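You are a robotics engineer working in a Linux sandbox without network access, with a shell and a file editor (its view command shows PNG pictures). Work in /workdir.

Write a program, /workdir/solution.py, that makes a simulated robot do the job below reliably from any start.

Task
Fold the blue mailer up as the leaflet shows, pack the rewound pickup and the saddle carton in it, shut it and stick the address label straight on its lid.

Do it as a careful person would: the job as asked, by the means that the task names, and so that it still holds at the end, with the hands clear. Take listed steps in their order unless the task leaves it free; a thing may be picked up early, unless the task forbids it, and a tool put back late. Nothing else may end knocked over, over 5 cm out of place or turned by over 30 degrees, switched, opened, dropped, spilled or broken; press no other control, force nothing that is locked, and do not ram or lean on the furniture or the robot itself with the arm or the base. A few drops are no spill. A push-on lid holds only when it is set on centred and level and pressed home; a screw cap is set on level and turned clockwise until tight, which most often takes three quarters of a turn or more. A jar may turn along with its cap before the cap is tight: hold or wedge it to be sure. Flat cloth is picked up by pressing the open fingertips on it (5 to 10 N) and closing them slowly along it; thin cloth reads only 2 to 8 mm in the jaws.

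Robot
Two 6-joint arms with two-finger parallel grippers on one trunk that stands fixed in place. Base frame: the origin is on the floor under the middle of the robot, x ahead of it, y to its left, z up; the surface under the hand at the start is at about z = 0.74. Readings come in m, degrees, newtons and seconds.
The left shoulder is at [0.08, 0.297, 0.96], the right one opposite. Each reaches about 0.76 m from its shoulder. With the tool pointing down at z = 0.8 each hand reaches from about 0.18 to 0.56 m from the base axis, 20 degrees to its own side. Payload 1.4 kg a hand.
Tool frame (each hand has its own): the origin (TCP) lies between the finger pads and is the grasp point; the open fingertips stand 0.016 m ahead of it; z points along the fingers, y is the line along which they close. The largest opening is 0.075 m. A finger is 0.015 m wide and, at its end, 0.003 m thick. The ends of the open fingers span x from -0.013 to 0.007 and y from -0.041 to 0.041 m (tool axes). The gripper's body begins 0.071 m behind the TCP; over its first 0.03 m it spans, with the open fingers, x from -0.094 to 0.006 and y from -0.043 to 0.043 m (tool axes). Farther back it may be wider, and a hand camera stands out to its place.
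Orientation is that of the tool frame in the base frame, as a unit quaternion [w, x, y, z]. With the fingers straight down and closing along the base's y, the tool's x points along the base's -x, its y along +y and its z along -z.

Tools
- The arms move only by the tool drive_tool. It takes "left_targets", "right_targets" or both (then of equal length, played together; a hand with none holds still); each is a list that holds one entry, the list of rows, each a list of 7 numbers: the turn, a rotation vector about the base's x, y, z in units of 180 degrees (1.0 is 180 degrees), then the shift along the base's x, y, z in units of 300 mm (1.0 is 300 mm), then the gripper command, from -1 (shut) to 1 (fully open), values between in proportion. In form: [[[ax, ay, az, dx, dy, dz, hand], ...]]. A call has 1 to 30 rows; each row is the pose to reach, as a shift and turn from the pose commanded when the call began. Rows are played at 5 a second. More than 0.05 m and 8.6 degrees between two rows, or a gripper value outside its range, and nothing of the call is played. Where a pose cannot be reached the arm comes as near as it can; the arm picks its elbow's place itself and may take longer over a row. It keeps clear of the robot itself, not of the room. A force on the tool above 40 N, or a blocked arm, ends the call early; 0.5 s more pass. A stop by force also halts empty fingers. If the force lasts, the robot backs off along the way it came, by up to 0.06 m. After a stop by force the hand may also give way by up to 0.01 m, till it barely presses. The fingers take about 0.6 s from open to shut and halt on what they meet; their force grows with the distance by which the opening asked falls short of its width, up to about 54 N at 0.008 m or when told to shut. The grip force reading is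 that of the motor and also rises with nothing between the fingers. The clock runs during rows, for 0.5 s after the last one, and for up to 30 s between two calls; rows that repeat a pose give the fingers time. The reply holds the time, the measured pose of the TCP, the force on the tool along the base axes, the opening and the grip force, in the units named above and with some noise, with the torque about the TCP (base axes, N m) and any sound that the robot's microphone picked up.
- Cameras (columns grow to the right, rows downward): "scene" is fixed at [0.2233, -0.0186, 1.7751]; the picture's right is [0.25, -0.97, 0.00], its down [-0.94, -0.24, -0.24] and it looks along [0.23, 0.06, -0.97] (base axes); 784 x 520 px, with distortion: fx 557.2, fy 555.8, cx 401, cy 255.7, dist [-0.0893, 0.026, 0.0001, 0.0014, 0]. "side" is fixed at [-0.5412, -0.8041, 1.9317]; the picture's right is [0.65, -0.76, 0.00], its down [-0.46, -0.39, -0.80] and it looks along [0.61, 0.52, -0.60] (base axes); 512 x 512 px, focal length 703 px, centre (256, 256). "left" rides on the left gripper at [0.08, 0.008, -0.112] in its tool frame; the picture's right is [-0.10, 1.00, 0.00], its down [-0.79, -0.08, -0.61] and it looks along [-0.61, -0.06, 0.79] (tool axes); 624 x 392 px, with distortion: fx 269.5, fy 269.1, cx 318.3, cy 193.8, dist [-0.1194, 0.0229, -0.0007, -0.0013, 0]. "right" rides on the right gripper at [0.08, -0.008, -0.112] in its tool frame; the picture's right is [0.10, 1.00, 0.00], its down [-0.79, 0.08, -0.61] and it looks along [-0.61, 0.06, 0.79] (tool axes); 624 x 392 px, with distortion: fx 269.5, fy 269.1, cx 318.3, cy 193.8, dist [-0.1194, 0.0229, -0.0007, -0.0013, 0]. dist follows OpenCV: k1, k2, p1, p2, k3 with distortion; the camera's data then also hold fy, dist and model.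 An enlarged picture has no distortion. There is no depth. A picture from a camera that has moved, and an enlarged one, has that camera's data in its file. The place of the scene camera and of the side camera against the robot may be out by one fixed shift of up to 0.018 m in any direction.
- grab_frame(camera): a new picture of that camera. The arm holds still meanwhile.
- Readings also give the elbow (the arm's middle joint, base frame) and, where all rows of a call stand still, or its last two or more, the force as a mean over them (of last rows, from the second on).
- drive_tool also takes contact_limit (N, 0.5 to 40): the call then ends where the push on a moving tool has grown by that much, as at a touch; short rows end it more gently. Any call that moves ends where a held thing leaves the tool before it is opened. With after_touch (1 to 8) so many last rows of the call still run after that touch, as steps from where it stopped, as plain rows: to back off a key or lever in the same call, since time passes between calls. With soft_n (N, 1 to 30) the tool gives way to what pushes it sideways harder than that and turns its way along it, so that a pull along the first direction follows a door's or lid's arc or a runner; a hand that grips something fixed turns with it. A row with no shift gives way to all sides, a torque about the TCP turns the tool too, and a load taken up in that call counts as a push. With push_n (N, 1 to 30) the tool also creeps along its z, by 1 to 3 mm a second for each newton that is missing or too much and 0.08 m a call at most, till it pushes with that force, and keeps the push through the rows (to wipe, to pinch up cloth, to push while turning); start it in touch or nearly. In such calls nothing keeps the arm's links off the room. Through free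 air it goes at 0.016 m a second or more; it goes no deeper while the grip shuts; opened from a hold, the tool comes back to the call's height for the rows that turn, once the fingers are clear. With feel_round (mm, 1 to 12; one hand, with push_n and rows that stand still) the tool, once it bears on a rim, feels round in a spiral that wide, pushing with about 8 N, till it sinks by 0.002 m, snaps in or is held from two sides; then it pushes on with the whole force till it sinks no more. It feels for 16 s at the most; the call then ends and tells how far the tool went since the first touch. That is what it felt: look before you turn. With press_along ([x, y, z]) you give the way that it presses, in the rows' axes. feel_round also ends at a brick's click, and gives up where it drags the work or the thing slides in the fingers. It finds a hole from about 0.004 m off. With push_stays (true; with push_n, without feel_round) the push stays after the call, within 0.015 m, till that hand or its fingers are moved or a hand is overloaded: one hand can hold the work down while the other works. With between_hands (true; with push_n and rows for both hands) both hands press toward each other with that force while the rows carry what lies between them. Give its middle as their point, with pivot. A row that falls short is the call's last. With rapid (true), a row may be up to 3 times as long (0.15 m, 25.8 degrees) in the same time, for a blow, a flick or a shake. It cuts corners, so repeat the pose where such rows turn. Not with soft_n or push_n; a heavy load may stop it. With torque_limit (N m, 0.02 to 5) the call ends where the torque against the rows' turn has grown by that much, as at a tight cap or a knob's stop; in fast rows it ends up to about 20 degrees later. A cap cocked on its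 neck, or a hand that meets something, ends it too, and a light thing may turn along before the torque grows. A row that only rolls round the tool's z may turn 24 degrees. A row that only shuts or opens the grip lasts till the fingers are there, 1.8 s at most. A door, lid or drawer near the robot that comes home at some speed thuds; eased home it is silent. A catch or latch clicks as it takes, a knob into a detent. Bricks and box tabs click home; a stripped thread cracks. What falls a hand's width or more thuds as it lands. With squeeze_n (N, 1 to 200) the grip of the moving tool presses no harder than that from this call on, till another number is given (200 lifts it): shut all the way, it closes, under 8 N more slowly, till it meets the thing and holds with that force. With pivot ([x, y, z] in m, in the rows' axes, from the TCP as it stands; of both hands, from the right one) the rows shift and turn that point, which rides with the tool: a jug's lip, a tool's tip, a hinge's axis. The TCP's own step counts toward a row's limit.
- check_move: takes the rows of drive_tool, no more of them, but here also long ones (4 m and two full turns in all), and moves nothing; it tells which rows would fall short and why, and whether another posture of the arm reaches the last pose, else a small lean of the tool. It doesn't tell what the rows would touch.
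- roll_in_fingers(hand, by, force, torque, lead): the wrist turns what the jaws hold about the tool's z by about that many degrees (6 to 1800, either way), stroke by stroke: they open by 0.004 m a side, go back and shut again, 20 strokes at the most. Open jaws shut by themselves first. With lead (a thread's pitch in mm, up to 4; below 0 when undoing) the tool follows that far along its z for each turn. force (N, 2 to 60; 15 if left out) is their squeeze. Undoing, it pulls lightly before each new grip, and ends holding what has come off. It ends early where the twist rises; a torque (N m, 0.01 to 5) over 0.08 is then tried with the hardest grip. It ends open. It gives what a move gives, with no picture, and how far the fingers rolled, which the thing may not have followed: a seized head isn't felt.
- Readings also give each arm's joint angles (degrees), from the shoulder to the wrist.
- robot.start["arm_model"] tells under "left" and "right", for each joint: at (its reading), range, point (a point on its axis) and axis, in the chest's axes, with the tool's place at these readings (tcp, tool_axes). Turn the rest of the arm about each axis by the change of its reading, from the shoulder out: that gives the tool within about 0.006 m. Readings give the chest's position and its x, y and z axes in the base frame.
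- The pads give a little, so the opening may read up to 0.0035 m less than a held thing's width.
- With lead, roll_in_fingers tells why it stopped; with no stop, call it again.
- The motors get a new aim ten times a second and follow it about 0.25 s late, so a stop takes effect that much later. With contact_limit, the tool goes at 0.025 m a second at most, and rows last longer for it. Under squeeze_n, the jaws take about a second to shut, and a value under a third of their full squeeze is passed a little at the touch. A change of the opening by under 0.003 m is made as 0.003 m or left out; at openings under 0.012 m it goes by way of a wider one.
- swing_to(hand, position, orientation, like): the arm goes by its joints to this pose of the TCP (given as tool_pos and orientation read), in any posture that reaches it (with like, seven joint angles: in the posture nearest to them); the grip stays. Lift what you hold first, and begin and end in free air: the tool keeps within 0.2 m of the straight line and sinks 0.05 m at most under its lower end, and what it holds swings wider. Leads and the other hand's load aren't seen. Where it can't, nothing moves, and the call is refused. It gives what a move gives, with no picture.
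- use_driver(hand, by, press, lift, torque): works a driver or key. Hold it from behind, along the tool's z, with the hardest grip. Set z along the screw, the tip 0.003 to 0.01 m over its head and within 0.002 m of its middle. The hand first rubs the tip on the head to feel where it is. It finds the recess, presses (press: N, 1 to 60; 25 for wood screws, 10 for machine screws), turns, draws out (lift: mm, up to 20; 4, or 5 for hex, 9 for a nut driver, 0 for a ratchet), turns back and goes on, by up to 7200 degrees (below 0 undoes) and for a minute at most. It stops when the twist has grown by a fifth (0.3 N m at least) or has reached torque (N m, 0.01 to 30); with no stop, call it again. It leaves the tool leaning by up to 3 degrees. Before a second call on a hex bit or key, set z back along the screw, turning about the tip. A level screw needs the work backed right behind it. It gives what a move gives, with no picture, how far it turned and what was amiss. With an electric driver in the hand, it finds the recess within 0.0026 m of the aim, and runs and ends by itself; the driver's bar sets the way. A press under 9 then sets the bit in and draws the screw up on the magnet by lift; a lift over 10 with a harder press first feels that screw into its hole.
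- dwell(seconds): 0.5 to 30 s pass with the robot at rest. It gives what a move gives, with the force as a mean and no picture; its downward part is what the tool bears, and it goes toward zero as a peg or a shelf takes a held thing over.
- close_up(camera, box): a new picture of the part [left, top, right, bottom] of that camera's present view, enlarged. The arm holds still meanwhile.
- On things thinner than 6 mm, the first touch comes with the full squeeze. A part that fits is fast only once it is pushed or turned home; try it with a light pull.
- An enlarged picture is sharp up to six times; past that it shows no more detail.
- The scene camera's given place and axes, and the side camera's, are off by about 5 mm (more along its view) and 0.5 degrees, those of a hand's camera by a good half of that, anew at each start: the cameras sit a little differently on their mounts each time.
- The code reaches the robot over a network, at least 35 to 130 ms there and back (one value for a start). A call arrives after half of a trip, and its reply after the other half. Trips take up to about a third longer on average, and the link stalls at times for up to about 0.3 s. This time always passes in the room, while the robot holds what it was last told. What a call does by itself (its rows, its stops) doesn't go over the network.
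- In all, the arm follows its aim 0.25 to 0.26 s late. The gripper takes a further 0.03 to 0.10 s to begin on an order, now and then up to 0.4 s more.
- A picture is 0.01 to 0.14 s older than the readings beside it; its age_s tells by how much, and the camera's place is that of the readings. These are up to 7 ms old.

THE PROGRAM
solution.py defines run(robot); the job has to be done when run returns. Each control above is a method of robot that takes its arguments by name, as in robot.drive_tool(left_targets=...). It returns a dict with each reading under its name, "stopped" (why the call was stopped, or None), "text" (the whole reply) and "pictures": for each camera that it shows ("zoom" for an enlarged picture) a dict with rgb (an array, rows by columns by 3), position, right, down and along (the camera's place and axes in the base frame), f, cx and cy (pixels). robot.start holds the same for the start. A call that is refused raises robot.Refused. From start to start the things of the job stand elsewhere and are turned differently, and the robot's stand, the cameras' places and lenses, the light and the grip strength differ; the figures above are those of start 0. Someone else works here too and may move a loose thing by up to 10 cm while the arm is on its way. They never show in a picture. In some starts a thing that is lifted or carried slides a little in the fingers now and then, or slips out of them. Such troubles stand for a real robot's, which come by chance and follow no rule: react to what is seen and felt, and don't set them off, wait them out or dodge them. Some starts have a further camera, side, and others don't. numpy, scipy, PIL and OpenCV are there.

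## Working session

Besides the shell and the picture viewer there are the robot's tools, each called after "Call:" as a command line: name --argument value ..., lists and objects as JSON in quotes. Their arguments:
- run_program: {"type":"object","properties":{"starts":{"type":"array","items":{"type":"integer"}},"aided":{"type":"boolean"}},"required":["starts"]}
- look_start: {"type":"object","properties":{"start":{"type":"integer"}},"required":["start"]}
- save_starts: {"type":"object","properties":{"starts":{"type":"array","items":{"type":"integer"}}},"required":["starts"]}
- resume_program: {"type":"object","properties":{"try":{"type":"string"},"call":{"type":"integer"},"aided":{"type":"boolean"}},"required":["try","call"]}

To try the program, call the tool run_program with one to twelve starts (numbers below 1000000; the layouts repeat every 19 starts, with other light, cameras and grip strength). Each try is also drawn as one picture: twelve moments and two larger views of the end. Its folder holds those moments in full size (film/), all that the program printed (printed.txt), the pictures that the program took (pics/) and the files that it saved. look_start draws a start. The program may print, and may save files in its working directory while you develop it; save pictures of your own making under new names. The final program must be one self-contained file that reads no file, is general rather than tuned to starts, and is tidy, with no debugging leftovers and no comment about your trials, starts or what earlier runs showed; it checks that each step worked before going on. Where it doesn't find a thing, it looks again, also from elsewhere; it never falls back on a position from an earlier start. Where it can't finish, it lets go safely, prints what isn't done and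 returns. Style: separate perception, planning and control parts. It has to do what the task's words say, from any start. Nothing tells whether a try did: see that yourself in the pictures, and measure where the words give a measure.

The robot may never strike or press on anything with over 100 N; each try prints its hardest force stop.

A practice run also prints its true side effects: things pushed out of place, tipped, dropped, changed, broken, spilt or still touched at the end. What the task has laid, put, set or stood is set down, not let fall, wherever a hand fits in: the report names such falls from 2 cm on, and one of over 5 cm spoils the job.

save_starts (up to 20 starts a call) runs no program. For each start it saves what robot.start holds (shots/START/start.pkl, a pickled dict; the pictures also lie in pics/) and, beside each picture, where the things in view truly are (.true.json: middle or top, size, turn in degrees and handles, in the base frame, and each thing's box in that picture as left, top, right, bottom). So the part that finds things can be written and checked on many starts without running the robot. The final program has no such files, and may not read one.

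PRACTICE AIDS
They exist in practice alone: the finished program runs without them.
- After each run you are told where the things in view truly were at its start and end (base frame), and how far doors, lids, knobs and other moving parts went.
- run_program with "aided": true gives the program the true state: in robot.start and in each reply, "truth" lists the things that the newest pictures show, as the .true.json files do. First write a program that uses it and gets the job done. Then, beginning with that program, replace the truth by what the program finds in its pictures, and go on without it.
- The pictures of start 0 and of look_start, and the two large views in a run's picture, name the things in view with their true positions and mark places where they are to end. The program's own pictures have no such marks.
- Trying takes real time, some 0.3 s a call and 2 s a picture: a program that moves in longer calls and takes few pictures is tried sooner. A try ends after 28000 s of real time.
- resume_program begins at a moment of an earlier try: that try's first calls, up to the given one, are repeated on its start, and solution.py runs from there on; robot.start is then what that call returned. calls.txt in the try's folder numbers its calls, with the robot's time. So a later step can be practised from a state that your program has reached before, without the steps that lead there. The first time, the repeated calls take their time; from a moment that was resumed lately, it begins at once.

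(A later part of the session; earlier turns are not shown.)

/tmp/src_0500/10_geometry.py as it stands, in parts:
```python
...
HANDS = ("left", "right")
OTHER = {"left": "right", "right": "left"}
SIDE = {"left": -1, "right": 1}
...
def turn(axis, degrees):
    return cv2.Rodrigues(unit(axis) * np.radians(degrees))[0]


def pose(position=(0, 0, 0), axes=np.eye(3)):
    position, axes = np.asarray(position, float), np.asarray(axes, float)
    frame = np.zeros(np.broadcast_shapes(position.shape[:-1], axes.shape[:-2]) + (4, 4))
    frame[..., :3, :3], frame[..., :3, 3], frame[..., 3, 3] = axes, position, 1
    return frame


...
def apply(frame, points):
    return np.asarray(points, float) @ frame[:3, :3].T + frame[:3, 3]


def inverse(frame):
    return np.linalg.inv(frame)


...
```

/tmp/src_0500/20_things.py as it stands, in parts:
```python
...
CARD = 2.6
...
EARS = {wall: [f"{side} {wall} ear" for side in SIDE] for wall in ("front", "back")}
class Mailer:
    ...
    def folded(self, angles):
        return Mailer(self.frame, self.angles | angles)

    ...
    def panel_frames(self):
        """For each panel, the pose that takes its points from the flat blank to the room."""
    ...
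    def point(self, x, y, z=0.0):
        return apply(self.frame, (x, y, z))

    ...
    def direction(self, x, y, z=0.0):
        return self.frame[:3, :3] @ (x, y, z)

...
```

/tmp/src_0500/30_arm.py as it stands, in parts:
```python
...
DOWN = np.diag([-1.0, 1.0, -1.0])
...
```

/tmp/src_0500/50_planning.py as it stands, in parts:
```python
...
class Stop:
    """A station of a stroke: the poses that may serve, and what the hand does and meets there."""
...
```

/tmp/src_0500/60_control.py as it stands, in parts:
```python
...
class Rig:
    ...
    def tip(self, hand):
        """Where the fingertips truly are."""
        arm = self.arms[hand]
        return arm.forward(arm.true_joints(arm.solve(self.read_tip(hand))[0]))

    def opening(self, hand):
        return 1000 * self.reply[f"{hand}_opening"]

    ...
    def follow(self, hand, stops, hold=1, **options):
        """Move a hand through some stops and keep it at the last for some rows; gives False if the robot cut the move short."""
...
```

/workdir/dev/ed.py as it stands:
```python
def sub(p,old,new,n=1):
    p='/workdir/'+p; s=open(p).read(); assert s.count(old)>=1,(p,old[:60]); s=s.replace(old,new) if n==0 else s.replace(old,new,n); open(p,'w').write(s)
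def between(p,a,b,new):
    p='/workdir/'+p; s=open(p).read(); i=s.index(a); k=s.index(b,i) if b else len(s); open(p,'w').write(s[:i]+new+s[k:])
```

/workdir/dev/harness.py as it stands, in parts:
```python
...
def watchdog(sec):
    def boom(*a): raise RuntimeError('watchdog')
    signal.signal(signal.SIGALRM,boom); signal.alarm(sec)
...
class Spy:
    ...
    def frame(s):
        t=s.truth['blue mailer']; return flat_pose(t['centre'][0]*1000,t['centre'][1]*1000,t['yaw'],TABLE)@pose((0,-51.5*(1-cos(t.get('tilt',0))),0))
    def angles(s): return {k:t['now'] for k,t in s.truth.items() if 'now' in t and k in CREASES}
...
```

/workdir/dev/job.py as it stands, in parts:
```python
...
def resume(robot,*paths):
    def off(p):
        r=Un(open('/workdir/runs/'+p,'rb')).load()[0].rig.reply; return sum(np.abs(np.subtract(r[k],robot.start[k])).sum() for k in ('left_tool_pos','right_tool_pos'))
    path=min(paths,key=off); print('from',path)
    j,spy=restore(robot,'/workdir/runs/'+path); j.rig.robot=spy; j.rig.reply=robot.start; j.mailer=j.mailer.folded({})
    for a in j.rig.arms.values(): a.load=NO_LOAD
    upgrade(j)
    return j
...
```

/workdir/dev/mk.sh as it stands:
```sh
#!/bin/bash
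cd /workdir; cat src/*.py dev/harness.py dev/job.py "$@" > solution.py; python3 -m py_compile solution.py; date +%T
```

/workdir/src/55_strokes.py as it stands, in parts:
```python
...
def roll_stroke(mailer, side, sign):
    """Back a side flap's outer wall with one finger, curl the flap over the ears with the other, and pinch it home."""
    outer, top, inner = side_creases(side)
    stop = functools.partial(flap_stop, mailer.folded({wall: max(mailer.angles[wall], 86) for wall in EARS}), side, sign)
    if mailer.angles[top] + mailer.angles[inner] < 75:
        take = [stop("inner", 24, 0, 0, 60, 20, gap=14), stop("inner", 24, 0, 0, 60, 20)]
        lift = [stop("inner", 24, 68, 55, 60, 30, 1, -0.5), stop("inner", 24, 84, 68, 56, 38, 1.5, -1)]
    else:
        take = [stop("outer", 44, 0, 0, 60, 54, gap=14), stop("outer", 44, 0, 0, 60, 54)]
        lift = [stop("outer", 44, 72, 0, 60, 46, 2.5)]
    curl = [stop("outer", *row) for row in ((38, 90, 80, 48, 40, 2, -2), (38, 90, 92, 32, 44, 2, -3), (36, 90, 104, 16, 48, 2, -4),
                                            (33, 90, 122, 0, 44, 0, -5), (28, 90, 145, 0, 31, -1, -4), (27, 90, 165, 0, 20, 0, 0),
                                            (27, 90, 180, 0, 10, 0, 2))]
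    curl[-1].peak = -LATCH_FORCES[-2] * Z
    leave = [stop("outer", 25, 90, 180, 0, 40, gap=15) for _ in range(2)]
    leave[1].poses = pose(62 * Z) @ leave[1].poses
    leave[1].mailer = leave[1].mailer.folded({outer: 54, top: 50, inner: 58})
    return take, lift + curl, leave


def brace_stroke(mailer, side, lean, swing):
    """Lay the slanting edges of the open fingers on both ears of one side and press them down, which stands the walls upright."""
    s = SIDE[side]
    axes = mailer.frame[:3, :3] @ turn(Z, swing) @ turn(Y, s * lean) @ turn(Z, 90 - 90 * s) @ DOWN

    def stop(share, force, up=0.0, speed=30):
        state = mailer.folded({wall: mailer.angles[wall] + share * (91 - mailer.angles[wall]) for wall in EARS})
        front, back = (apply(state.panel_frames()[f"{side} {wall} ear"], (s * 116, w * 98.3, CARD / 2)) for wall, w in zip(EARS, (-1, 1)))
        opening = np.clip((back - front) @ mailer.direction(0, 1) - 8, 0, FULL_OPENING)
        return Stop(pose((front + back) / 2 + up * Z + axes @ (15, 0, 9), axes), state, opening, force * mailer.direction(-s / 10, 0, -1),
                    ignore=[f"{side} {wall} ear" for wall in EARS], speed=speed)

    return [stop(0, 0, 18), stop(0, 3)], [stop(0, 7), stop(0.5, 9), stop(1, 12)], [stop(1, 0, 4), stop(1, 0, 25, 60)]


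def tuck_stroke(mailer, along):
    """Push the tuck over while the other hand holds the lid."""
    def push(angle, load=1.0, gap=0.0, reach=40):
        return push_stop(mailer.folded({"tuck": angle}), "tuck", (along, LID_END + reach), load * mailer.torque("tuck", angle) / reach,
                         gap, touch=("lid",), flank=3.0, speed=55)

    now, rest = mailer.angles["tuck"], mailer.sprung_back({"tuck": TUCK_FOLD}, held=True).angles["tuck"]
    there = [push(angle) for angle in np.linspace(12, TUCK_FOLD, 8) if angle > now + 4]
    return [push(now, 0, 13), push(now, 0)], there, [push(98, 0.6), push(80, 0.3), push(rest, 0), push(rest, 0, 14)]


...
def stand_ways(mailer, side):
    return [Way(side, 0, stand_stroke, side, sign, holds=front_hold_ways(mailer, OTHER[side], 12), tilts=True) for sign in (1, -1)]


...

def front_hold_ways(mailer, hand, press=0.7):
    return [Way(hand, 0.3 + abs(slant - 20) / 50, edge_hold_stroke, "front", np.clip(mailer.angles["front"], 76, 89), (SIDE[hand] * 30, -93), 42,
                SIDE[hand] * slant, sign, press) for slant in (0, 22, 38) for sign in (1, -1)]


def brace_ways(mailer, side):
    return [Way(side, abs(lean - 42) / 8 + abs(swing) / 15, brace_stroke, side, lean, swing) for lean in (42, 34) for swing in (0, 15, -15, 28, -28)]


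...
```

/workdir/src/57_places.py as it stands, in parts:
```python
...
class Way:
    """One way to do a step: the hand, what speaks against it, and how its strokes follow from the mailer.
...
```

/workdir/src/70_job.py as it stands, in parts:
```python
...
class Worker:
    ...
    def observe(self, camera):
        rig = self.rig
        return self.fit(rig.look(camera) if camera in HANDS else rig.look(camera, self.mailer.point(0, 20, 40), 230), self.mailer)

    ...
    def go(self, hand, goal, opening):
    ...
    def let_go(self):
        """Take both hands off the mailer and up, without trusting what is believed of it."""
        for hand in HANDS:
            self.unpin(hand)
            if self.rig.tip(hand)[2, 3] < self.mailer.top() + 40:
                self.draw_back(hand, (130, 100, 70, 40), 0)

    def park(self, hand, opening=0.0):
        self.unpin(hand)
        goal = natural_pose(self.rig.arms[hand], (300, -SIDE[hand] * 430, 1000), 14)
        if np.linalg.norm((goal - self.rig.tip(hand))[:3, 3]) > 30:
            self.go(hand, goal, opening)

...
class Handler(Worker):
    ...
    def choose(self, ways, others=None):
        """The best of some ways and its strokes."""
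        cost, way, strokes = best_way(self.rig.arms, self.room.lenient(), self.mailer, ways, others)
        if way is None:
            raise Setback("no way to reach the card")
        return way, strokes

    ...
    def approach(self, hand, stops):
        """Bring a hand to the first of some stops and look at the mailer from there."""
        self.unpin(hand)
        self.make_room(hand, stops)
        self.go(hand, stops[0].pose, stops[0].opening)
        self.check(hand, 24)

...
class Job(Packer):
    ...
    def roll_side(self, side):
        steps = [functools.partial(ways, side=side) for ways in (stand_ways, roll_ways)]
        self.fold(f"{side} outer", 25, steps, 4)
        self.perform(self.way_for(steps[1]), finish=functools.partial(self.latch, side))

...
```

```bash
cd /workdir; cat src/50_planning.py | sed -n 1,140p; cat src/57_places.py
```

```text
# ======================================================================================
# Planning: clearances, the hand's attitude along a stroke, routes through free air
# ======================================================================================

CLEAR = np.minimum(2 + 0.08 * BALL_BACK, 11)
CLEAR_IN_TOUCH = np.where(BALL_BACK < 10, -99, np.minimum(0.07 * BALL_BACK - 2, 6))
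CLEAR_OF_ROBOT = 14.0
AMPLE = 25.0
FIRM = 6.0


class Stop:
    """A station of a stroke: the poses that may serve, and what the hand does and meets there."""

    def __init__(self, poses, mailer, opening=0.0, force=(0, 0, 0), touch=(), ignore=(), cost=0.0, speed=50.0, toward=None):
        self.poses = np.reshape(poses, (-1, 4, 4))
        self.cost = cost + np.zeros(len(self.poses))
        self.mailer, self.touch, self.ignore = mailer, touch, ignore
        self.opening, self.force, self.speed = opening, np.array(force, float), speed
        self.pose, self.apart, self.toward, self.peak = self.poses[0], False, toward, None

    def at(self, frame):
        """The same stop with the mailer lying elsewhere; one that is apart from the mailer stays where it is."""
        shift, moved = np.eye(4) if self.apart else frame @ inverse(self.mailer.frame), copy.copy(self)
        moved.poses, moved.pose, moved.force = shift @ self.poses, shift @ self.pose, shift[:3, :3] @ self.force
        moved.mailer = self.mailer.moved(frame)
        return moved


class Room:
    """What the arms have to keep clear of, besides the mailer and each other, and the least slack that a stroke may have."""

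    def __init__(self, blocks=(), near_edge=0.0, left_edge=np.inf):
        self.blocks, self.near_edge, self.left_edge, self.least = dict(blocks), near_edge, left_edge, -6.0

    def lenient(self):
        """For carrying out what has been planned, although the mailer is then seen to lie a little differently."""
        room = copy.copy(self)
        room.least = 2 * self.least
        return room

    def slack(self, balls, mailer, touch=(), ignore=(), others=None):
        """For each posture, how much more room its spheres have than they need (AMPLE at most)."""
        points = balls.reshape(-1, 3)
        radii, clear, in_touch = (np.tile(a, len(balls)) for a in (BALL_RADII, CLEAR, CLEAR_IN_TOUCH))
        lowest = points[:, 2] - radii - clear
        slack = np.minimum(points[:, 2] - radii - mailer.frame[2, 3] - (in_touch if "table" in touch else clear), AMPLE)

        def limit(top, distances, needed):
            low = np.flatnonzero(lowest < top + AMPLE)
            slack[low] = np.minimum(slack[low], distances(points[low], radii[low]) - radii[low] - needed[low])

        limit(PLATFORM.top, lambda at, _: PLATFORM.distances(at), np.maximum(clear, CLEAR_OF_ROBOT))
        for name, block in self.blocks.items():
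            if name not in ignore:
                limit(block.top, lambda at, _: block.distances(at), in_touch if name in touch else clear)
        for touched, needed in ((True, in_touch), (False, clear)):
            names = [name for name in PANELS if (name in touch) == touched and name not in ignore]
            limit(mailer.top(), lambda at, r: mailer.distances(at, names, r + AMPLE + 11), needed)
        slack = slack.reshape(len(balls), -1).min(1)
        if others is not None:
            free = np.flatnonzero(slack > self.least)
            slack[free] = np.minimum(slack[free], gaps(balls[free], others) - CLEAR_OF_ROBOT)
        return slack


def gaps(balls, others):
    """The least distance between each posture's spheres and those of the other arm's postures."""
    coarse = (BALL_BACK > 30) | (np.arange(len(BALL_BACK)) % 6 == 0)
    mine, radii = balls[:, coarse] - others[0, 0], BALL_RADII[coarse]
    least = np.full(len(balls), np.inf)
    for other in others[:, coarse] - others[0, 0]:
        low, high = (other - radii[:, None]).min(0), (other + radii[:, None]).max(0)
        near = (np.maximum(low - mine, mine - high).max(-1) < radii + CLEAR_OF_ROBOT + AMPLE)
        points = mine[near]
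        squares = (points ** 2).sum(1) + (other ** 2).sum(1)[:, None] - 2 * other @ points.T
        distances = np.full(near.shape, np.inf, np.float32)
        distances[near] = (np.sqrt(np.maximum(squares, 0)) - radii[:, None]).min(0, initial=np.inf)
        least = np.minimum(least, (distances - radii).min(1))
    return least


def rate(arm, room, stop, chosen, others):
    """What speaks against some of a stop's poses: nearness to joint limits and obstacles.

    For a firm push the motors aim well beyond the pose, and the robot refuses aims that would meet itself."""
    q, joint_slack = arm.solve(stop.poses[chosen])
    cost = np.where(joint_slack < 6 + room.least / 2, np.inf, np.maximum(16 - joint_slack, 0) ** 2 / 50)
    open_ = np.flatnonzero(np.isfinite(cost))
    if len(open_):
        slack = room.slack(arm.balls(q[open_], stop.opening), stop.mailer, stop.touch, stop.ignore, others)
        force, free = stop.force if stop.peak is None else stop.peak, slack > room.least
        if np.linalg.norm(force) > FIRM and free.any():
            balls = arm.balls(arm.aim(q[open_[free]], force), stop.opening)
            apart = (PLATFORM.distances(balls.reshape(-1, 3)).reshape(len(balls), -1) - BALL_RADII).min(1)
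            apart = apart if others is None else np.minimum(apart, gaps(balls, others) + 5)
            slack[free] = np.minimum(slack[free], apart - CLEAR_OF_ROBOT)
        cost[open_] += np.where(slack <= room.least, np.inf, np.maximum(10 - slack, 0) ** 2 / 60 + np.maximum(-slack, 0) * 2)
    return cost


def plan_stroke(arm, room, stops, others=None):
    """Choose a pose at each stop so that the hand keeps clear and turns little; gives the cost, in which the worst stop counts more."""
    trail, total, before = [], None, None
    for stop in stops:
        axes = stop.poses[:, :3, :3].reshape(-1, 9).astype(np.float32)
        if before is None:
            best, came = np.zeros(len(axes)), np.zeros(len(axes), int)
        else:
            squares = np.maximum(3 - axes @ before.T, 0) * 3283
            through = np.where((squares < 33 ** 2) | (squares.size == 1), squares / 500 + np.sqrt(squares) / 40, np.inf) + total
            best, came = through.min(1), through.argmin(1)
        chosen = np.flatnonzero(np.isfinite(best + stop.cost))
        tightness = rate(arm, room, stop, chosen, others)
        cost = best[chosen] + stop.cost[chosen] + tightness
        keep = np.argsort(cost)[:min(np.isfinite(cost).sum(), 700)]
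        if not len(keep):
            return np.inf
        chosen, total = chosen[keep], cost[keep].astype(np.float32)
        trail.append((chosen, came[chosen], tightness[keep]))
        before = axes[chosen]
    place, worst = 0, 0
    for stop, (chosen, came, tightness) in zip(stops[::-1], trail[::-1]):
        stop.pose, worst, place = stop.poses[chosen[place]], max(worst, tightness[place]), came[place]
    return float(total[0] / len(stops) + worst / 4)


def plan_route(arm, room, mailer, start, goal, others):
    """A way through free air between two (pose, opening) pairs, as stops; slow where it is narrow."""
    def state(tip, opening):
        return np.r_[arm.solve(tip)[0], opening]

    def slack(states):
        return room.slack(arm.balls(states[:, :6], states[:, 6]), mailer, others=others)

    def places(states):
        return arm.forward(states[:, :6])[:, :3, 3]

    def needed(states):
        from_ends = np.linalg.norm(places(states)[:, None] - places(ends), axis=-1)
# ======================================================================================
# Planning: which way to do a step, and where the mailer has to lie for it
# ======================================================================================

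FAR_ENOUGH = 330.0


class Way:
    """One way to do a step: the hand, what speaks against it, and how its strokes follow from the mailer.

    The strokes are three lists of stops: to take up the card, to bend it, and to leave it. Meanwhile the other hand presses
    the card down at one of the spots, or takes one of the holds. A way that lifts an ear needs it a little off the table;
    for one that tilts the mailer, the other hand does so while the card is taken up."""

    def __init__(self, hand, cost, maker, *details, spots=(), holds=(), lifts=None, tilts=False, pushes=False):
        self.hand, self.cost, self.maker, self.details = hand, cost, maker, details
        self.spots, self.holds, self.lifts, self.tilts, self.pushes = spots, holds, lifts, tilts, pushes

    def strokes(self, mailer):
        return self.maker(mailer, *self.details)


def best_way(arms, room, mailer, ways, others=None, helped=False):
    """The cheapest way that works, alone or with the other hand's help: (cost, way, its strokes with their poses chosen)."""
    rated = []
    for way in sorted(ways, key=lambda way: way.cost):
        if way.cost < min([np.inf] + [entry[0] for entry in rated]) + 3 * helped:
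            strokes = way.strokes(mailer)
            rated.append((way.cost + plan_stroke(arms[way.hand], room, sum(strokes, []), others), way, strokes))
    best = (np.inf, None, None)
    for cost, way, strokes in sorted(rated, key=lambda entry: entry[0])[:6]:
        if cost < best[0] - 1.5 * helped:
            cost += best_help(arms, room, way, sum(strokes, []))[0] if helped else 0
            best = (cost, way, strokes) if cost < best[0] else best
    return best


def best_first_way(arms, room, mailer, steps):
    """The best way to do the first of some steps that are done in one place, after the cost of the hardest of them."""
    cost, way, strokes = best_way(arms, room, mailer, steps[0](mailer), helped=True)
    if way and steps[1:]:
        cost = max(cost, best_first_way(arms, room, sum(strokes, [])[-1].mailer, steps[1:])[0])
    return cost, way


def swept(arm, stops):
    """The arm's spheres at some stops, also where it aims at those with a firm push."""
    postures = [(arm.solve(stop.pose)[0], stop) for stop in stops]
    postures += [(arm.aim(q, stop.force), stop) for q, stop in postures if np.linalg.norm(stop.force) > FIRM]
    return arm.balls(np.array([q for q, _ in postures]), np.array([stop.opening for _, stop in postures]))


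def grips(stops):
    """Whether these stops end with the fingers shut on the card."""
    return stops[-1].opening == 0 < stops[0].opening


def in_place(stops):
    """Those of a way's stops that the other hand helps with: of a way that slides the mailer, just taking hold."""
    if np.allclose(stops[0].mailer.frame, stops[-1].mailer.frame):
        return stops
    return stops[:1 + [stop.opening for stop in stops].index(0)]


def best_help(arms, room, way, stops):
    """What the other hand does best during a way's stops, a pinning stop or a way to hold, and what that adds to their cost."""
    stops = in_place(stops)
    arm, other, mailer = arms[way.hand], arms[OTHER[way.hand]], stops[0].mailer
    free, path, states = plan_stroke(arm, room, stops), swept(arm, stops), [stop.mailer for stop in stops[2::2]]
    best = (np.inf if way.spots or way.holds else 0, None)

    def weigh(help_, cost, held):
        return (cost + plan_stroke(arm, room, stops, swept(other, [held])) - free if cost < best[0] and free < np.inf else np.inf), help_

    for aside in (0, 15, 28, 40) if way.spots else ():
        pin = pin_stop(mailer, way.spots, SIDE[other.name] * aside)
        if best[0] > aside / 20:
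            best = min(best, weigh(pin, plan_pin(other, room, pin, states, None if aside else path) + aside ** 2 / 1200, pin), key=lambda entry: entry[0])
    for hold in way.holds:
        if best[0] > hold.cost:
            take, there, back = hold.strokes(mailer)
            best = min(best, weigh(hold, hold.cost + plan_stroke(other, room, take + there + back), (take + there)[-1]), key=lambda entry: entry[0])
    return best


HAND_OUTLINE = np.array([(x, y, -104) for x in (-81, -7) for y in (-30, 30)] + [(87, 0, -138), (-44, 0, -140), (-44, 0, -181)])
CARD_MARKS = [(name, point) for name, point, _, _ in outline_marks(14)]


def card_points(mailer):
    """Points along the edges of all panels, in the mailer's own frame."""
    frames = mailer.moved(np.eye(4)).panel_frames()
    return np.array([apply(frames[name], point) for name, point in CARD_MARKS])


def clear_places(room, mailer):
    """Poses on the table to which the mailer can slide without touching anything, its own first."""
    places = np.array([flat_pose(x, y, yaw, TABLE) for x in range(260, 441, 20) for y in range(-180, 181, 20)
                       for yaw in range(-130, -49, 10)])
    needed = np.array([(x, y, 0, 1) for x in (-135, 135) for y in (-100, 100)]).T
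    corners = places @ needed
    places = places[(corners[:, 0].min(1) > room.near_edge - 25) & (corners[:, 1].max(1) < room.left_edge - 10)]
    points = card_points(mailer)
    blocks = [*room.blocks.values(), PLATFORM]

    def gap(frames):
        moved = (points @ np.swapaxes(frames[:, :3, :3], 1, 2) + frames[:, None, :3, 3]).reshape(-1, 3).astype(np.float32)
        return np.array([block.distances(moved).reshape(len(frames), -1).min(1) for block in blocks]).T

    now = gap(mailer.frame[None])
    for share in (1, 0.75, 0.5, 0.25):
        if len(places):
            least = 14 if share == 1 else np.minimum(now, 10) - 1
            places = places[(gap(np.array([blend(mailer.frame, place, share) for place in places])) > least).all(1)]
    return np.concatenate([mailer.frame[None], places])


def joint_costs(arm, stops, places):
    """For each place of the mailer, a first guess at a stroke's cost from the joints' limits and the platform."""
    costs, shifts = np.zeros(len(places)), places @ inverse(stops[0].mailer.frame)
    stops = [stop for stop in stops if not stop.apart]
    for stop in stops[:1] + stops[:0:-3]:
        left = np.flatnonzero(np.isfinite(costs))
        poses = shifts[left, None] @ stop.poses[np.argsort(stop.cost)[:60]]
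        outline = (poses[..., None, :3, 3] + HAND_OUTLINE @ np.swapaxes(poses[..., :3, :3], -1, -2)).reshape(-1, 3)
        clear = PLATFORM.distances(outline).reshape(*poses.shape[:2], len(HAND_OUTLINE)).min(-1) > 26
        slack = np.where(clear, arm.solve(poses)[1], 0).max(1)
        costs[left] = np.maximum(costs[left], np.where(slack < 5, np.inf, np.maximum(20 - slack, 0) ** 2 / 100))
    return costs


def find_place(arms, room, mailer, needs):
    """Where to slide the mailer so that each need is met by one of its (way, stops): (cost, pose, ways)."""
    places = clear_places(room, mailer)
    apart = np.linalg.norm(places[:, None, :2, 3] - places[:, :2, 3], axis=-1) + 150 * np.linalg.norm(places[:, None, :2, 0] - places[:, :2, 0], axis=-1)
    travel = apart[0] / 200 + 0.5 * (apart[0] > 0)
    guesses = [np.array([way.cost + joint_costs(arms[way.hand], stops, places) for way, stops in need]) for need in needs]
    best, found = (np.inf, None, None), 0
    for _ in range(150):
        totals = travel + sum(guess.min(0) for guess in guesses)
        k = totals.argmin()
        if totals[k] >= best[0] or found > 5:
            break
        cost, ways = travel[k], []
        for need, guess in zip(needs, guesses):
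            i = guess[:, k].argmin()
            way, stops = need[i]
            ways.append(way)
            stops = [stop.at(places[k]) for stop in stops]
            cost += way.cost + plan_stroke(arms[way.hand], room, stops)
            cost += best_help(arms, room, way, stops)[0] / 2 if cost < best[0] else 0
            if not np.isfinite(cost):
                guess[i] += 0.1 + 0.5 * (apart[k] < 45)
                guess[:, apart[k] < 45] += 0.05
                guess[i, k] = np.inf
                break
        else:
            best, found, travel[k] = min(best, (cost, places[k], ways), key=lambda x: x[0]), found + 1, np.inf
    return best


def carried(way, goal):
    """A way of gripping the card, with the mailer slid to another place before it is let go."""
    def strokes(mailer):
        take, there, back = way.strokes(mailer)
        return take, there + carry((take + there)[-1], goal), [stop.at(goal) for stop in back]
    return Way(way.hand, way.cost, strokes, spots=way.spots, lifts=way.lifts)


def place_for(arms, room, mailer, steps, together=1):
    """Where the mailer lies best for the first few of some steps, and for as many of the next as may be."""
    needs, state = [], mailer
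    for step in steps:
        needs.append([(way, sum(way.strokes(state), [])) for way in step(state)])
        state = needs[-1][0][1][-1].mailer
    found = [find_place(arms, room, mailer, needs[:count]) for count in range(1, len(needs) + 1)]
    return min(enumerate(found), key=lambda entry: entry[1][0] - 4.5 * entry[0] + 100 * (entry[0] + 1 < together))[1][1]


def distance_from_work(mailer, frame):
    """How far a thing lies from where the blank is now, and from where it and the hands will be."""
    at = frame[:3, 3]
    return min(2.2 * mailer.distances(at[None])[0] + 100, *(np.linalg.norm((at - middle)[:2]) for middle in (mailer.point(0, 0), (350, 0, 0))))


def parking_places(arm, room, mailer, name):
    """Free places on the table for a thing within an arm's reach, as (pose, cost), the farthest from the work first."""
    length, width, _ = SIZES[name]
    outline = list(itertools.product(np.linspace(-length / 2, length / 2, 5), np.linspace(-width / 2 - 12, width / 2 + 12, 4), [8]))
    places, others = [], [mailer] + [block for other, block in room.blocks.items() if other != name]
    for x, y, yaw in itertools.product(range(220, 601, 20), room.left_edge - np.arange(40, 170, 15), (0, 45, 90, 135)):
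        frame = flat_pose(x, y, yaw, TABLE)
        points = apply(frame, outline)
        on_table = points[:, 1].max() < room.left_edge - 8 and points[:, 0].min() > room.near_edge + 15
        in_reach = arm.solve(natural_pose(arm, frame[:3, 3], 12))[1] > 9
        if on_table and in_reach and all(thing.distances(points).min() > 18 for thing in others):
            places.append((frame, max(FAR_ENOUGH - distance_from_work(mailer, frame), 0) / 12 + abs(x - 480) / 150))
    return sorted(places, key=lambda place: place[1])
```

```bash
cd /workdir; sed -n 22,39p src/30_arm.py; cat dev/harness.py | head -90
```

```text
    matrix[..., axis, axis] = 1
    matrix[..., i, i] = matrix[..., j, j] = np.cos(angles)
    matrix[..., j, i], matrix[..., i, j] = np.sin(angles), -np.sin(angles)
    return matrix


def finger_balls():
    """Spheres (x, y, z, radius) that fill both shut fingers, in the frame between the fingertips."""
    balls = []
    for back, thick, heel in ((1.5, 3, -5.5), (6, 3.6, -9), (12, 4.2, -14), (19, 5, -20), (27, 6.5, -27),
                              (36, 11, -33), (47, 15, -42), (60, 20, -56), (74, 22, -82)):
        for x in np.linspace(heel, 7 - thick / 2, max(2, int((7 - heel) / max(thick, 7)) + 1)):
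            balls += [(x, s * (0.045 * back + thick / 2), -back, thick / 2) for s in (-1, 1)]
    return balls


FINGER_BALLS = finger_balls()
NO_LOAD = np.tile((-44.0, 0, -135), (4, 1))
# ---------------- dev harness
import signal, pickle, os, time, json
np.set_printoptions(precision=1, suppress=True, linewidth=200)
def watchdog(sec):
    def boom(*a): raise RuntimeError('watchdog')
    signal.signal(signal.SIGALRM,boom); signal.alarm(sec)
SHORT={n:''.join(w[0] for w in n.split()) if ' ' in n else n for n in PANELS}
def truth_name(n):
    return n.replace('blue mailer ','').replace('wall top','top').replace(' wall','').replace('lid wing','wing').replace(' flap','')
class Spy:
    def __init__(s,robot):
        s.robot=robot; s.start=robot.start; s.n=0; s.truth={}; s.fresh=set(); s.take(robot.start); s.Refused=getattr(robot,'Refused',Exception); s.hist=[]
    def take(s,r):
        if 'truth' in r:
            s.fresh=set()
            for t in r['truth']: s.truth[truth_name(t['name'])]=t; s.fresh.add(truth_name(t['name']))
    def __getattr__(s,k):
        f=getattr(s.robot,k)
        def call(**kw):
            r=f(**kw); s.n+=1; s.take(r)
            if k!='check_move':
                extra=[l for l in r['text'].split('\n') if not l.startswith(('time','left_','right_','chest','left joints','right joints','taken','stops so far')) and 'f, cx' not in l]
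                if r['stopped'] or extra: print(f'  !![{s.n}]',r['stopped'],[e[:170] for e in extra])
            return r
        return call
    def frame(s):
        t=s.truth['blue mailer']; return flat_pose(t['centre'][0]*1000,t['centre'][1]*1000,t['yaw'],TABLE)@pose((0,-51.5*(1-cos(t.get('tilt',0))),0))
    def angles(s): return {k:t['now'] for k,t in s.truth.items() if 'now' in t and k in CREASES}
def rep(rig,M,tag=''):
    s=rig.robot; I=inverse(M); o=f'[{s.n}] {tag:9s}'
    for h in HANDS:
        t=rig.tip(h)
        if t[2,3]<880: o+=f' {h[0]}{np.round((I@t)[:3,3]).astype(int)}e{I[:3,:3]@(t-rig.aim(h))[:3,3]}F{I[:3,:3]@rig.force(h)}'.replace('  ',' ')
    if 'blue mailer' in s.truth:
        m=s.truth['blue mailer']; o+=f' M{np.round(apply(I,np.array(m["centre"])*1000)).astype(int)}y{wrap(m["yaw"]-yaw_of(M)):.0f}t{m["tilt"]}'
    print(o,' '.join(f'{SHORT[k]}{"=" if k in s.fresh else "~"}{a:.0f}' for k,a in s.angles().items() if abs(a)>0.9))
def save(view,name): cv2.imwrite(name+'.jpg',view.rgb[:,:,::-1])
def checkpoint(obj,rig,name):
    obj.last=None; spy=rig.robot; rig.robot=None; rig.reply={k:v for k,v in rig.reply.items() if k!='pictures'}
    sg=rig.calibration.sightings; rig.calibration.sightings=[]; rig.calibration.fingertips={h:[] for h in HANDS}
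    with open(f'ck_{name}.pkl','wb') as f: Pk(f).dump((obj,spy.n,spy.truth))
    rig.robot=spy; rig.calibration.sightings=sg; print(f'CK {name} {spy.n}')
class Pk(pickle.Pickler):
    def persistent_id(s,o):
        if isinstance(o,type) and globals().get(o.__name__) is o and o.__module__ not in ('builtins',) and not o.__module__.startswith(('scipy','numpy')): return o.__name__
    def reducer_override(s,o):
        c=type(o)
        if globals().get(c.__name__) is c and not c.__module__.startswith(('scipy','numpy','builtins')):
            import copyreg; return copyreg._reconstructor,(c,object,None),o.__dict__
        return NotImplemented
class Un(pickle.Unpickler):
    def persistent_load(s,n): return globals()[n]
def restore(robot,path):
    obj,n,truth=Un(open(path,'rb')).load(); spy=Spy(robot); spy.n=n; spy.truth=truth|spy.truth; return obj,spy
def tool(M,p,lean,cam):
    z=-unit(lean); x=np.asarray(cam,float); x=unit(x-z*(x@z))
    return M@pose(p,np.c_[x,np.cross(z,x),z])
```

```bash
cd /workdir; cat > dev/r.py <<'EOF'
def brace_try(j,side,lean,swing,o0,o1,force,dy=0,heel=15,speed=30,n=6,roll=0):
    s=SIDE[side]; m=j.mailer; rig=j.rig; spy=rig.robot
    axes=m.frame[:3,:3]@turn(X,roll)@turn(Z,swing)@turn(Y,s*lean)@turn(Z,90-90*s)@DOWN
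    I=inverse(m.frame)
    def edge(wall,w,t): return apply(I@m.panel_frames()[f'{side} {wall} ear'],(s*(102+25.5*t),w*(106-14*t),CARD/2))
    t=np.linspace(0,1,41); f=np.array([edge('front',-1,x) for x in t]); b=np.array([edge('back',1,x) for x in t])
    k=np.argmin(np.abs(b[:,1]-f[:,1]-8-o0)); mid=(f[k]+b[k])/2; o0=min(b[k,1]-f[k,1]-8,75)
    def stop(sh,F,up=0,sp=speed):
        o=o0+sh*(o1-o0); p=np.array([mid[0],mid[1]*(1-sh)+dy,mid[2]-0.45*(o0-o)/2+up])
        return Stop(pose(m.point(*p)+axes@(heel,0,9),axes),m,o,F*m.direction(-s/10,0,-1),speed=sp)
    j.go(side,stop(0,0,18).pose,o0)
    out=[]
    def rec(st):
        rig.follow(side,[st],1); A=spy.angles(); T=I@rig.tip(side); e=I[:3,:3]@(rig.tip(side)-st.pose)[:3,3]
        out.append(f"o{rig.opening(side):.0f}e{e[0]:.0f},{e[1]:.0f},{e[2]:.0f}:{A['front']:.0f}/{A['back']:.0f}")
    rec(stop(0,3)); rec(stop(0,force))
    for sh in np.linspace(0,1,n+1)[1:]: rec(stop(sh,force))
    A=spy.angles()
    print(f'l{lean} o{o0:.0f} F{force} dy{dy} r{roll} h{heel}',*out,f"ears {A[side+' front ear']:.0f} {A[side+' back ear']:.0f} t{spy.truth['blue mailer']['tilt']}")
    rig.follow(side,[stop(1,0,6),stop(1,0,35,60)])
    import io,contextlib
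    with contextlib.redirect_stdout(io.StringIO()): j.observe(side)
def run(robot):
    watchdog(900)
    j=resume(robot,'099_start25/ck_fold_ears.pkl')
    j.let_go(); j.park('left')
    way,st=j.choose(brace_ways(j.mailer,'right')); j.approach('right',st[0]); print(way.details)
    _,lean,swing=way.details
    for a in (dict(o0=50,o1=22,force=10),dict(o0=75,o1=22,force=10),dict(o0=75,o1=22,force=6),dict(o0=75,o1=22,force=16),dict(o0=75,o1=22,force=10,dy=4),dict(o0=75,o1=22,force=10,dy=-4),dict(o0=75,o1=22,force=10,heel=25)):
        brace_try(j,'right',lean,swing,**a)
EOF
dev/mk.sh dev/r.py
```

```text
05:56:36
```

Call:
resume_program --try "099_start25" --call 192 --aided true

```text
start 25: the program ran to its end; ended at 673 s after 85 calls; force stops 0; side effects: none; picture: runs/102_start25/film.png
truly, at the start (base frame, m): blue mailer middle [0.386, -0.112, 0.741], turned -69.0 degrees; rewound pickup middle [0.363, 0.195, 0.748], turned -5.0 degrees; blue mailer inside top [0.39, -0.11, 0.743], turned -69.0 degrees; saddle carton middle [0.483, 0.137, 0.748], turned -30.0 degrees; address label middle [0.448, -0.36, 0.815], turned -127.0 degrees; blue mailer left inner wall middle [0.323, 0.053, 0.741], turned to -0.0 degrees (shut 90.0, open 0.0); blue mailer left wall top middle [0.334, 0.023, 0.741], turned to -0.0 degrees (shut 90.0, open 0.0); blue mailer left outer wall middle [0.346, -0.007, 0.741], turned to -0.0 degrees (shut 90.0, open 0.0); blue mailer left back ear middle [0.423, 0.012, 0.741], turned to 0.0 degrees (shut 90.0, open 0.0); blue mailer left front ear middle [0.276, -0.045, 0.741], turned to -0.0 degrees (shut 90.0, open 0.0); blue mailer front wall middle [0.311, -0.141, 0.741], turned to 0.0 degrees (shut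 90.0, open 0.0); blue mailer right front ear middle [0.349, -0.236, 0.741], turned to -0.0 degrees (shut 90.0, open 0.0); blue mailer left lid wing middle [0.502, 0.032, 0.741], turned to 0.0 degrees (shut 90.0, open 0.0); blue mailer right outer wall middle [0.426, -0.217, 0.741], turned to -0.0 degrees (shut 90.0, open 0.0); blue mailer back wall middle [0.462, -0.083, 0.741], turned to -0.0 degrees (shut 90.0, open 0.0); blue mailer right wall top middle [0.438, -0.247, 0.741], turned to -0.0 degrees (shut 90.0, open 0.0)
truly, at the end (base frame, m): blue mailer middle [0.351, -0.06, 0.741], turned -91.0 degrees; rewound pickup middle [0.497, 0.231, 0.748], turned -89.0 degrees; blue mailer inside top [0.355, -0.06, 0.743], turned -91.0 degrees; saddle carton middle [0.579, 0.231, 0.748], turned 0.0 degrees; address label middle [0.448, -0.36, 0.815], turned -127.0 degrees; blue mailer right front ear middle [0.317, -0.139, 0.771], turned to 90.7 degrees (shut 90.0, open 0.0); blue mailer right lid wing middle [0.421, -0.155, 0.848], turned to -1.3 degrees (shut 90.0, open 0.0); blue mailer right back ear middle [0.383, -0.141, 0.773], turned to 89.2 degrees (shut 90.0, open 0.0); blue mailer lid middle [0.422, -0.062, 0.848], turned to -1.0 degrees (shut 90.0, open 0.0); blue mailer front wall middle [0.296, -0.059, 0.77], turned to 84.3 degrees (shut 90.0, open 0.0); blue mailer right outer wall middle [0.349, -0.173, 0.742], turned to 0.6 degrees (shut 90.0, open 0.0); blue mailer back wall middle [0.407, -0.061, 0.77], turned to 79.7 degrees (shut 90.0, open 0.0); blue mailer right wall top middle [0.348, -0.205, 0.742], turned to 0.7 degrees (shut 90.0, open 0.0); blue mailer tuck flap middle [0.437, -0.062, 0.921], turned to 0.1 degrees (shut 90.0, open 0.0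); blue mailer right inner wall middle [0.347, -0.237, 0.743], turned to -0.0 degrees (shut 90.0, open 0.0); blue mailer left front ear middle [0.32, 0.021, 0.771], turned to 88.5 degrees (shut 90.0, open 0.0)
truly, parts that move: blue mailer left inner wall turns from 90 (shut) to 0 (open) degrees: -0 at the start, -0 to 0.8 on the way, 0.7 at the end; blue mailer left wall top turns from 90 (shut) to 0 (open) degrees: -0 at the start, -0 to 1 on the way, 1 at the end; blue mailer left outer wall turns from 90 (shut) to 0 (open) degrees: -0 at the start, -0 to 0.2 on the way, 0.2 at the end; blue mailer left back ear turns from 90 (shut) to 0 (open) degrees: 0 at the start, 0 to 86.4 on the way, 86.4 at the end; blue mailer left front ear turns from 90 (shut) to 0 (open) degrees: -0 at the start, -0 to 88.6 on the way, 88.5 at the end; blue mailer front wall turns from 90 (shut) to 0 (open) degrees: 0 at the start, 0 to 92.8 on the way, 84.3 at the end; blue mailer right front ear turns from 90 (shut) to 0 (open) degrees: -0 at the start, -0 to 95.7 on the way, 90.7 at the end; blue mailer left lid wing turns from 90 (shut) to 0 (open) degrees: 0 at the start, 0 to 0.1 on the way, 0.1 at the end
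from 099_start25/ck_fold_ears.pkl
WAY right brace_stroke['right',42,0] (347,-66,-91) 42@0c-180
[200] seen r d[-2,0,1]y-0 front=80 back=70
('right', 42, 0)
l42 o50 F10 dy0 r0 h15 o49e2,-5,-2:79/74 o48e1,-7,-4:79/76 o45e2,-6,-4:81/78 o40e1,-5,-4:83/80 o35e2,-3,-5:86/82 o31e2,-3,-5:87/83 o26e2,-2,-5:88/84 o22e3,-1,-6:90/86 ears 91 92 t0
l42 o68 F10 dy0 r0 h15 o68e3,-2,-2:84/78 o68e3,-1,-4:84/77 o60e3,-1,-3:84/82 o52e2,-3,-3:84/88 o45e2,-2,-3:86/87 o36e3,-1,-3:89/90 o29e3,-0,-4:91/92 o22e3,0,-5:93/93 ears 94 96 t0
l42 o67 F6 dy0 r0 h15 o67e2,0,-1:84/78 o67e2,0,-2:84/78 o60e1,0,-2:84/82 o52e1,-2,-2:84/87 o44e2,-2,-2:84/88 o37e2,-1,-2:85/87 o29e2,-1,-2:86/87 o22e3,-0,-3:86/87 ears 93 95 t0
l42 o67 F16 dy0 r0 h15 o67e3,1,-2:84/77 o67e3,0,-5:84/76 o60e2,-1,-4:84/82 o52e2,-2,-4:84/87 o44e2,-2,-4:85/92 o37e2,-1,-4:84/93 o29e2,2,-4:84/93 o22e3,4,-3:84/93 ears 90 95 t0
l42 o68 F10 dy4 r0 h15 o68e2,1,-1:84/76 o67e2,1,-4:84/76 o60e2,1,-3:84/80 o52e2,-2,-3:84/89 o45e2,-2,-2:84/93 o37e2,1,-1:84/93 o30e2,3,1:84/93 o22e1,6,3:84/93 ears 90 95 t0
l42 o68 F10 dy-4 r0 h15 o68e2,-1,-2:86/79 o67e3,-1,-4:86/79 o60e3,-0,-4:89/80 o52e3,-0,-3:93/80 o45e2,-1,-2:93/79 o37e2,-2,-0:93/79 o30e2,-3,2:93/78 o22e1,-3,3:93/78 ears 92 89 t0
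l42 o69 F10 dy0 r0 h25 o69e5,-2,-7:84/78 o69e6,-4,-10:84/78 o61e6,-4,-10:84/83 o53e6,-4,-10:84/85 o45e6,-3,-10:85/85 o37e6,-2,-10:88/86 o30e6,-2,-10:89/86 o21e6,-2,-11:90/87 ears 96 93 t0
```

```bash
cd /workdir; for s in 21 23 24 25 27 29 30 33 35 36 37; do echo "== $s"; f=runs/099_start$s/log.txt; awk '/===== fold_ears/{print prev; p=1} /seen/{prev=$0} /===== roll_sides/{print prev}' $f | cut -c1-150; done; for s in 24 33 29; do awk '/===== roll_sides/{p=1} /===== pack/{p=0} p' runs/099_start$s/log.txt | grep -E "click|3/3 r|seen" | cut -c1-170 | tail -12; done
```

```text
== 21
[156] seen l d[0,-1,1]y-1 front=84 back=78 lbe=6 rfe=23!3
[218] seen r d[-7,1,0]y0 front=77 back=58 lid=4 lfe=93 lbe=86 rfe=81 rbe=94!67
== 23
[138] seen s d[1,-2,0]y0 front=82 back=79 lbe=4 rbe=10
[179] seen r d[0,1,-1]y0 front=74 back=60 lfe=87 lbe=84 rfe=90 rbe=84!70
== 24
[118] seen l d[-1,0,0]y0 front=86 back=80 rfe=0!-5 rbe=8
[155] seen r d[6,0,0]y-0 front=80 back=67 lfe=91 lbe=85 rfe=90 rbe=78
== 25
[134] seen s d[0,-2,-1]y0 front=84 back=75 lid=7 lbe=7
[192] seen l d[-1,1,1]y-0 front=80 back=69 lfe=89 lbe=89 rfe=91 rbe=90
== 27
[126] seen l d[2,-2,1]y-1 front=85 back=78 lbe=5
[178] seen r d[1,2,0]y-1 front=79 back=60 lfe=94 lbe=77 rfe=86 rbe=77
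== 29
[116] seen l d[1,0,1]y-1 front=86 back=79 lbe=7
[160] seen r d[-1,2,1]y-1 front=80 back=76 lfe=93 lbe=75 rfe=85!90 rbe=86
== 30
[125] seen l d[1,0,1]y-1 front=87 back=79 lbe=8
[170] seen s d[1,0,1]y1 front=78 back=72 lfe=94 lbe=73 rfe=88 rbe=84
== 33
[127] seen l d[0,-2,1]y-1 front=87 back=79 lbe=7
[185] seen r d[-1,3,-1]y-1 front=79 back=73 lfe=92 lbe=74 rfe=86 rbe=82
== 35
[120] seen l d[0,0,1]y-0 front=85 back=79 lbe=7
[169] seen s d[-1,-1,0]y0 front=81 back=65 lfe=93 lbe=79 rfe=91?11 rbe=84
== 36
[125] seen l d[-1,-2,1]y-0 front=85 back=79 lbe=7
[178] seen l d[-2,1,0]y0 front=77 back=64 lfe=85 lbe=80 rfe=92 rbe=86
== 37
[124] seen l d[0,-1,1]y-1 front=85 back=79 lbe=6
[175] seen r d[0,-1,0]y-0 front=74!78 back=66 lfe=95 lbe=77 rfe=84 rbe=75!79 rw=22
[210] seen l d[0,1,2]y0 front=85 back=83
[216] seen l d[2,-5,-2]y-1 front=88 back=85
[219] seen r d[-3,-6,-1]y1 OFF[3,7]y-1 front=88 back=88
[229] seen r d[1,3,0]y-0 front=88 back=87 rt=7?8 ri=23?8
[232] seen s d[0,4,2]y-0 front=88 back=87 rt=6 ri=22
[238] seen s d[0,0,0]y0 front=88 back=88 ro=47 rt=13?8!6 ri=25?8
[243] seen l d[1,2,-1]y0 front=89 back=87 ro=49 rt=12?8 ri=24?7
[247] seen l d[3,0,-1]y0 front=89 back=86 ro=50 rt=13?8 ri=25?7
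[249] seen l d[0,-1,0]y-0 front=88 back=86 ro=49 rt=12?8 ri=24?7
[253] seen r d[-8,-4,0]y-0 OFF[9,4]y0 front=90 back=85 ro=47 rt=10 ri=23
  !![265] None ['heard: click']
[268] seen r d[8,1,-1]y1 front=88 back=86
[242] seen l d[3,1,-2]y1 front=87 back=87
[246] seen l d[0,0,-4]y2 front=88 back=89
[248] seen l d[-2,-2,2]y-1 front=89 back=87
[251] seen r d[2,2,0]y0 front=88 back=88
[262] seen r d[1,2,1]y-0 front=88 back=88 ri=14?8
[265] seen l d[-3,-3,-1]y-0 front=89 back=86 ri=14?8
[268] seen r d[0,5,-1]y-0 front=89 back=87 ri=15
[273] seen r d[1,-1,1]y0 front=88 back=86 ro=49 rt=11?8!17 ri=21?8!15
[276] seen l d[0,-3,-2]y0 front=89 back=87 ro=49 rt=10?7!17 ri=21?7!15
[280] seen r d[-1,3,3]y-0 front=89 back=86 ro=49 rt=11!17 ri=22!15
  !![289] None ['heard: click']
[292] seen r d[0,0,2]y-0 front=89 back=87
[206] seen l d[3,1,-3]y1 front=87 back=87
[210] seen l d[-1,-1,-3]y1 front=88 back=87
[212] seen l d[1,-3,2]y-2 front=89 back=85
[215] seen r d[-1,0,1]y0 front=87 back=87
[226] seen r d[0,3,0]y-0 front=88 back=87 rt=7?7 ri=23?8
[229] seen l d[-2,-3,-1]y0 front=89 back=89 rt=7?7 ri=23?8
[233] seen s d[-1,4,1]y-1 front=89 back=90 rt=5 ri=21
[238] seen r d[1,0,0]y-0 front=87 back=88 ro=49 rt=7?8 ri=24?7
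[241] seen l d[1,-3,-4]y1 front=89 back=87 ro=50 rt=7?7 ri=24?7
[245] seen r d[-1,2,5]y-0 front=87 back=88 ro=49 rt=8 ri=26
  !![255] None ['heard: click']
[258] seen r d[-2,-1,2]y1 front=87 back=88
```

```bash
cd /workdir; python3 - <<'EOF'
import sys; sys.path.insert(0,'dev'); from ed import *
p='src/55_strokes.py'
between(p,'def brace_stroke(','def tuck_stroke(','''def brace_stroke(mailer, side, lean, swing):
    """Lay the slanting edge of the shut fingers across a back ear and press it in and down, which stands the back wall upright.

    Unless a wall is upright, its ears are in the way of a side flap. The front wall stays so by itself, but the lid pulls on the back wall."""
    s, ear = SIDE[side], f"{side} back ear"
    axes = mailer.frame[:3, :3] @ turn(Z, swing) @ turn(Y, s * lean) @ turn(Z, 90 - 90 * s) @ DOWN

    def stop(share, force=0.0, drag=0.0, up=0.0, speed=30):
        state = mailer.folded({name: mailer.angles[name] + min(rate * share, 1) * (angle - mailer.angles[name])
                               for name, angle, rate in (("back", 93, 1), (ear, 98, 2))})
        at = apply(state.panel_frames()[ear], (s * 114, 102, CARD / 2))
        return Stop(pose(at + up * Z + axes @ (15, 0, 9), axes), state, 0, mailer.direction(-s * drag, -drag, -force),
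                    ignore=[f"{side} {wall} ear" for wall in EARS], speed=speed)

    return [stop(0, up=18), stop(0, 3)], [stop(0.3, 5, 2), stop(0.65, 8, 2), stop(1, 12, 1.5)], [stop(1, up=4), stop(1, up=25, speed=60)]


''')
sub(p,'''def front_hold_ways(mailer, hand, press=0.7):
    return [Way(hand, 0.3 + abs(slant - 20) / 50, edge_hold_stroke, "front", np.clip(mailer.angles["front"], 76, 89), (SIDE[hand] * 30, -93), 42,
''','''def front_hold_ways(mailer, hand, press=0.7, least=76):
    return [Way(hand, 0.3 + abs(slant - 20) / 50, edge_hold_stroke, "front", max(min(mailer.angles["front"], 89), least), (SIDE[hand] * 30, -93), 42,
''')
sub(p,'holds=front_hold_ways(mailer, OTHER[side], 12), tilts=True)','holds=front_hold_ways(mailer, OTHER[side], 12, 93), tilts=True)')
sub(p,'''(36, 90, 104, 16, 48, 2, -4),
                                            (33, 90, 122, 0, 44, 0, -5), (28, 90, 145, 0, 31, -1, -4), (27, 90, 165, 0, 20, 0, 0),
                                            (27, 90, 180, 0, 10, 0, 2))]''','''(36, 90, 104, 16, 48, 2, -3),
                                            (33, 90, 122, 0, 44, 0, -3), (28, 90, 145, 0, 31, -1, -2), (27, 90, 165, 0, 20, 0, 0),
                                            (27, 90, 180, 0, 10, 0, 1))]''')
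EOF
sed -n 1,30p dev/ed.py
cat > dev/r.py <<'EOF'
def run(robot):
    watchdog(600)
    j=resume(robot,'099_start25/ck_fold_ears.pkl','099_start30/ck_fold_ears.pkl','099_start35/ck_fold_ears.pkl')
    j.every=1
    for side in HANDS:
        j.roll_side(side)
        if f'{side} inner' not in j.fast: break
EOF
dev/mk.sh dev/r.py
```

```text
def sub(p,old,new,n=1):
    p='/workdir/'+p; s=open(p).read(); assert s.count(old)>=1,(p,old[:60]); s=s.replace(old,new) if n==0 else s.replace(old,new,n); open(p,'w').write(s)
def between(p,a,b,new):
    p='/workdir/'+p; s=open(p).read(); i=s.index(a); k=s.index(b,i) if b else len(s); open(p,'w').write(s[:i]+new+s[k:])
06:00:55
```

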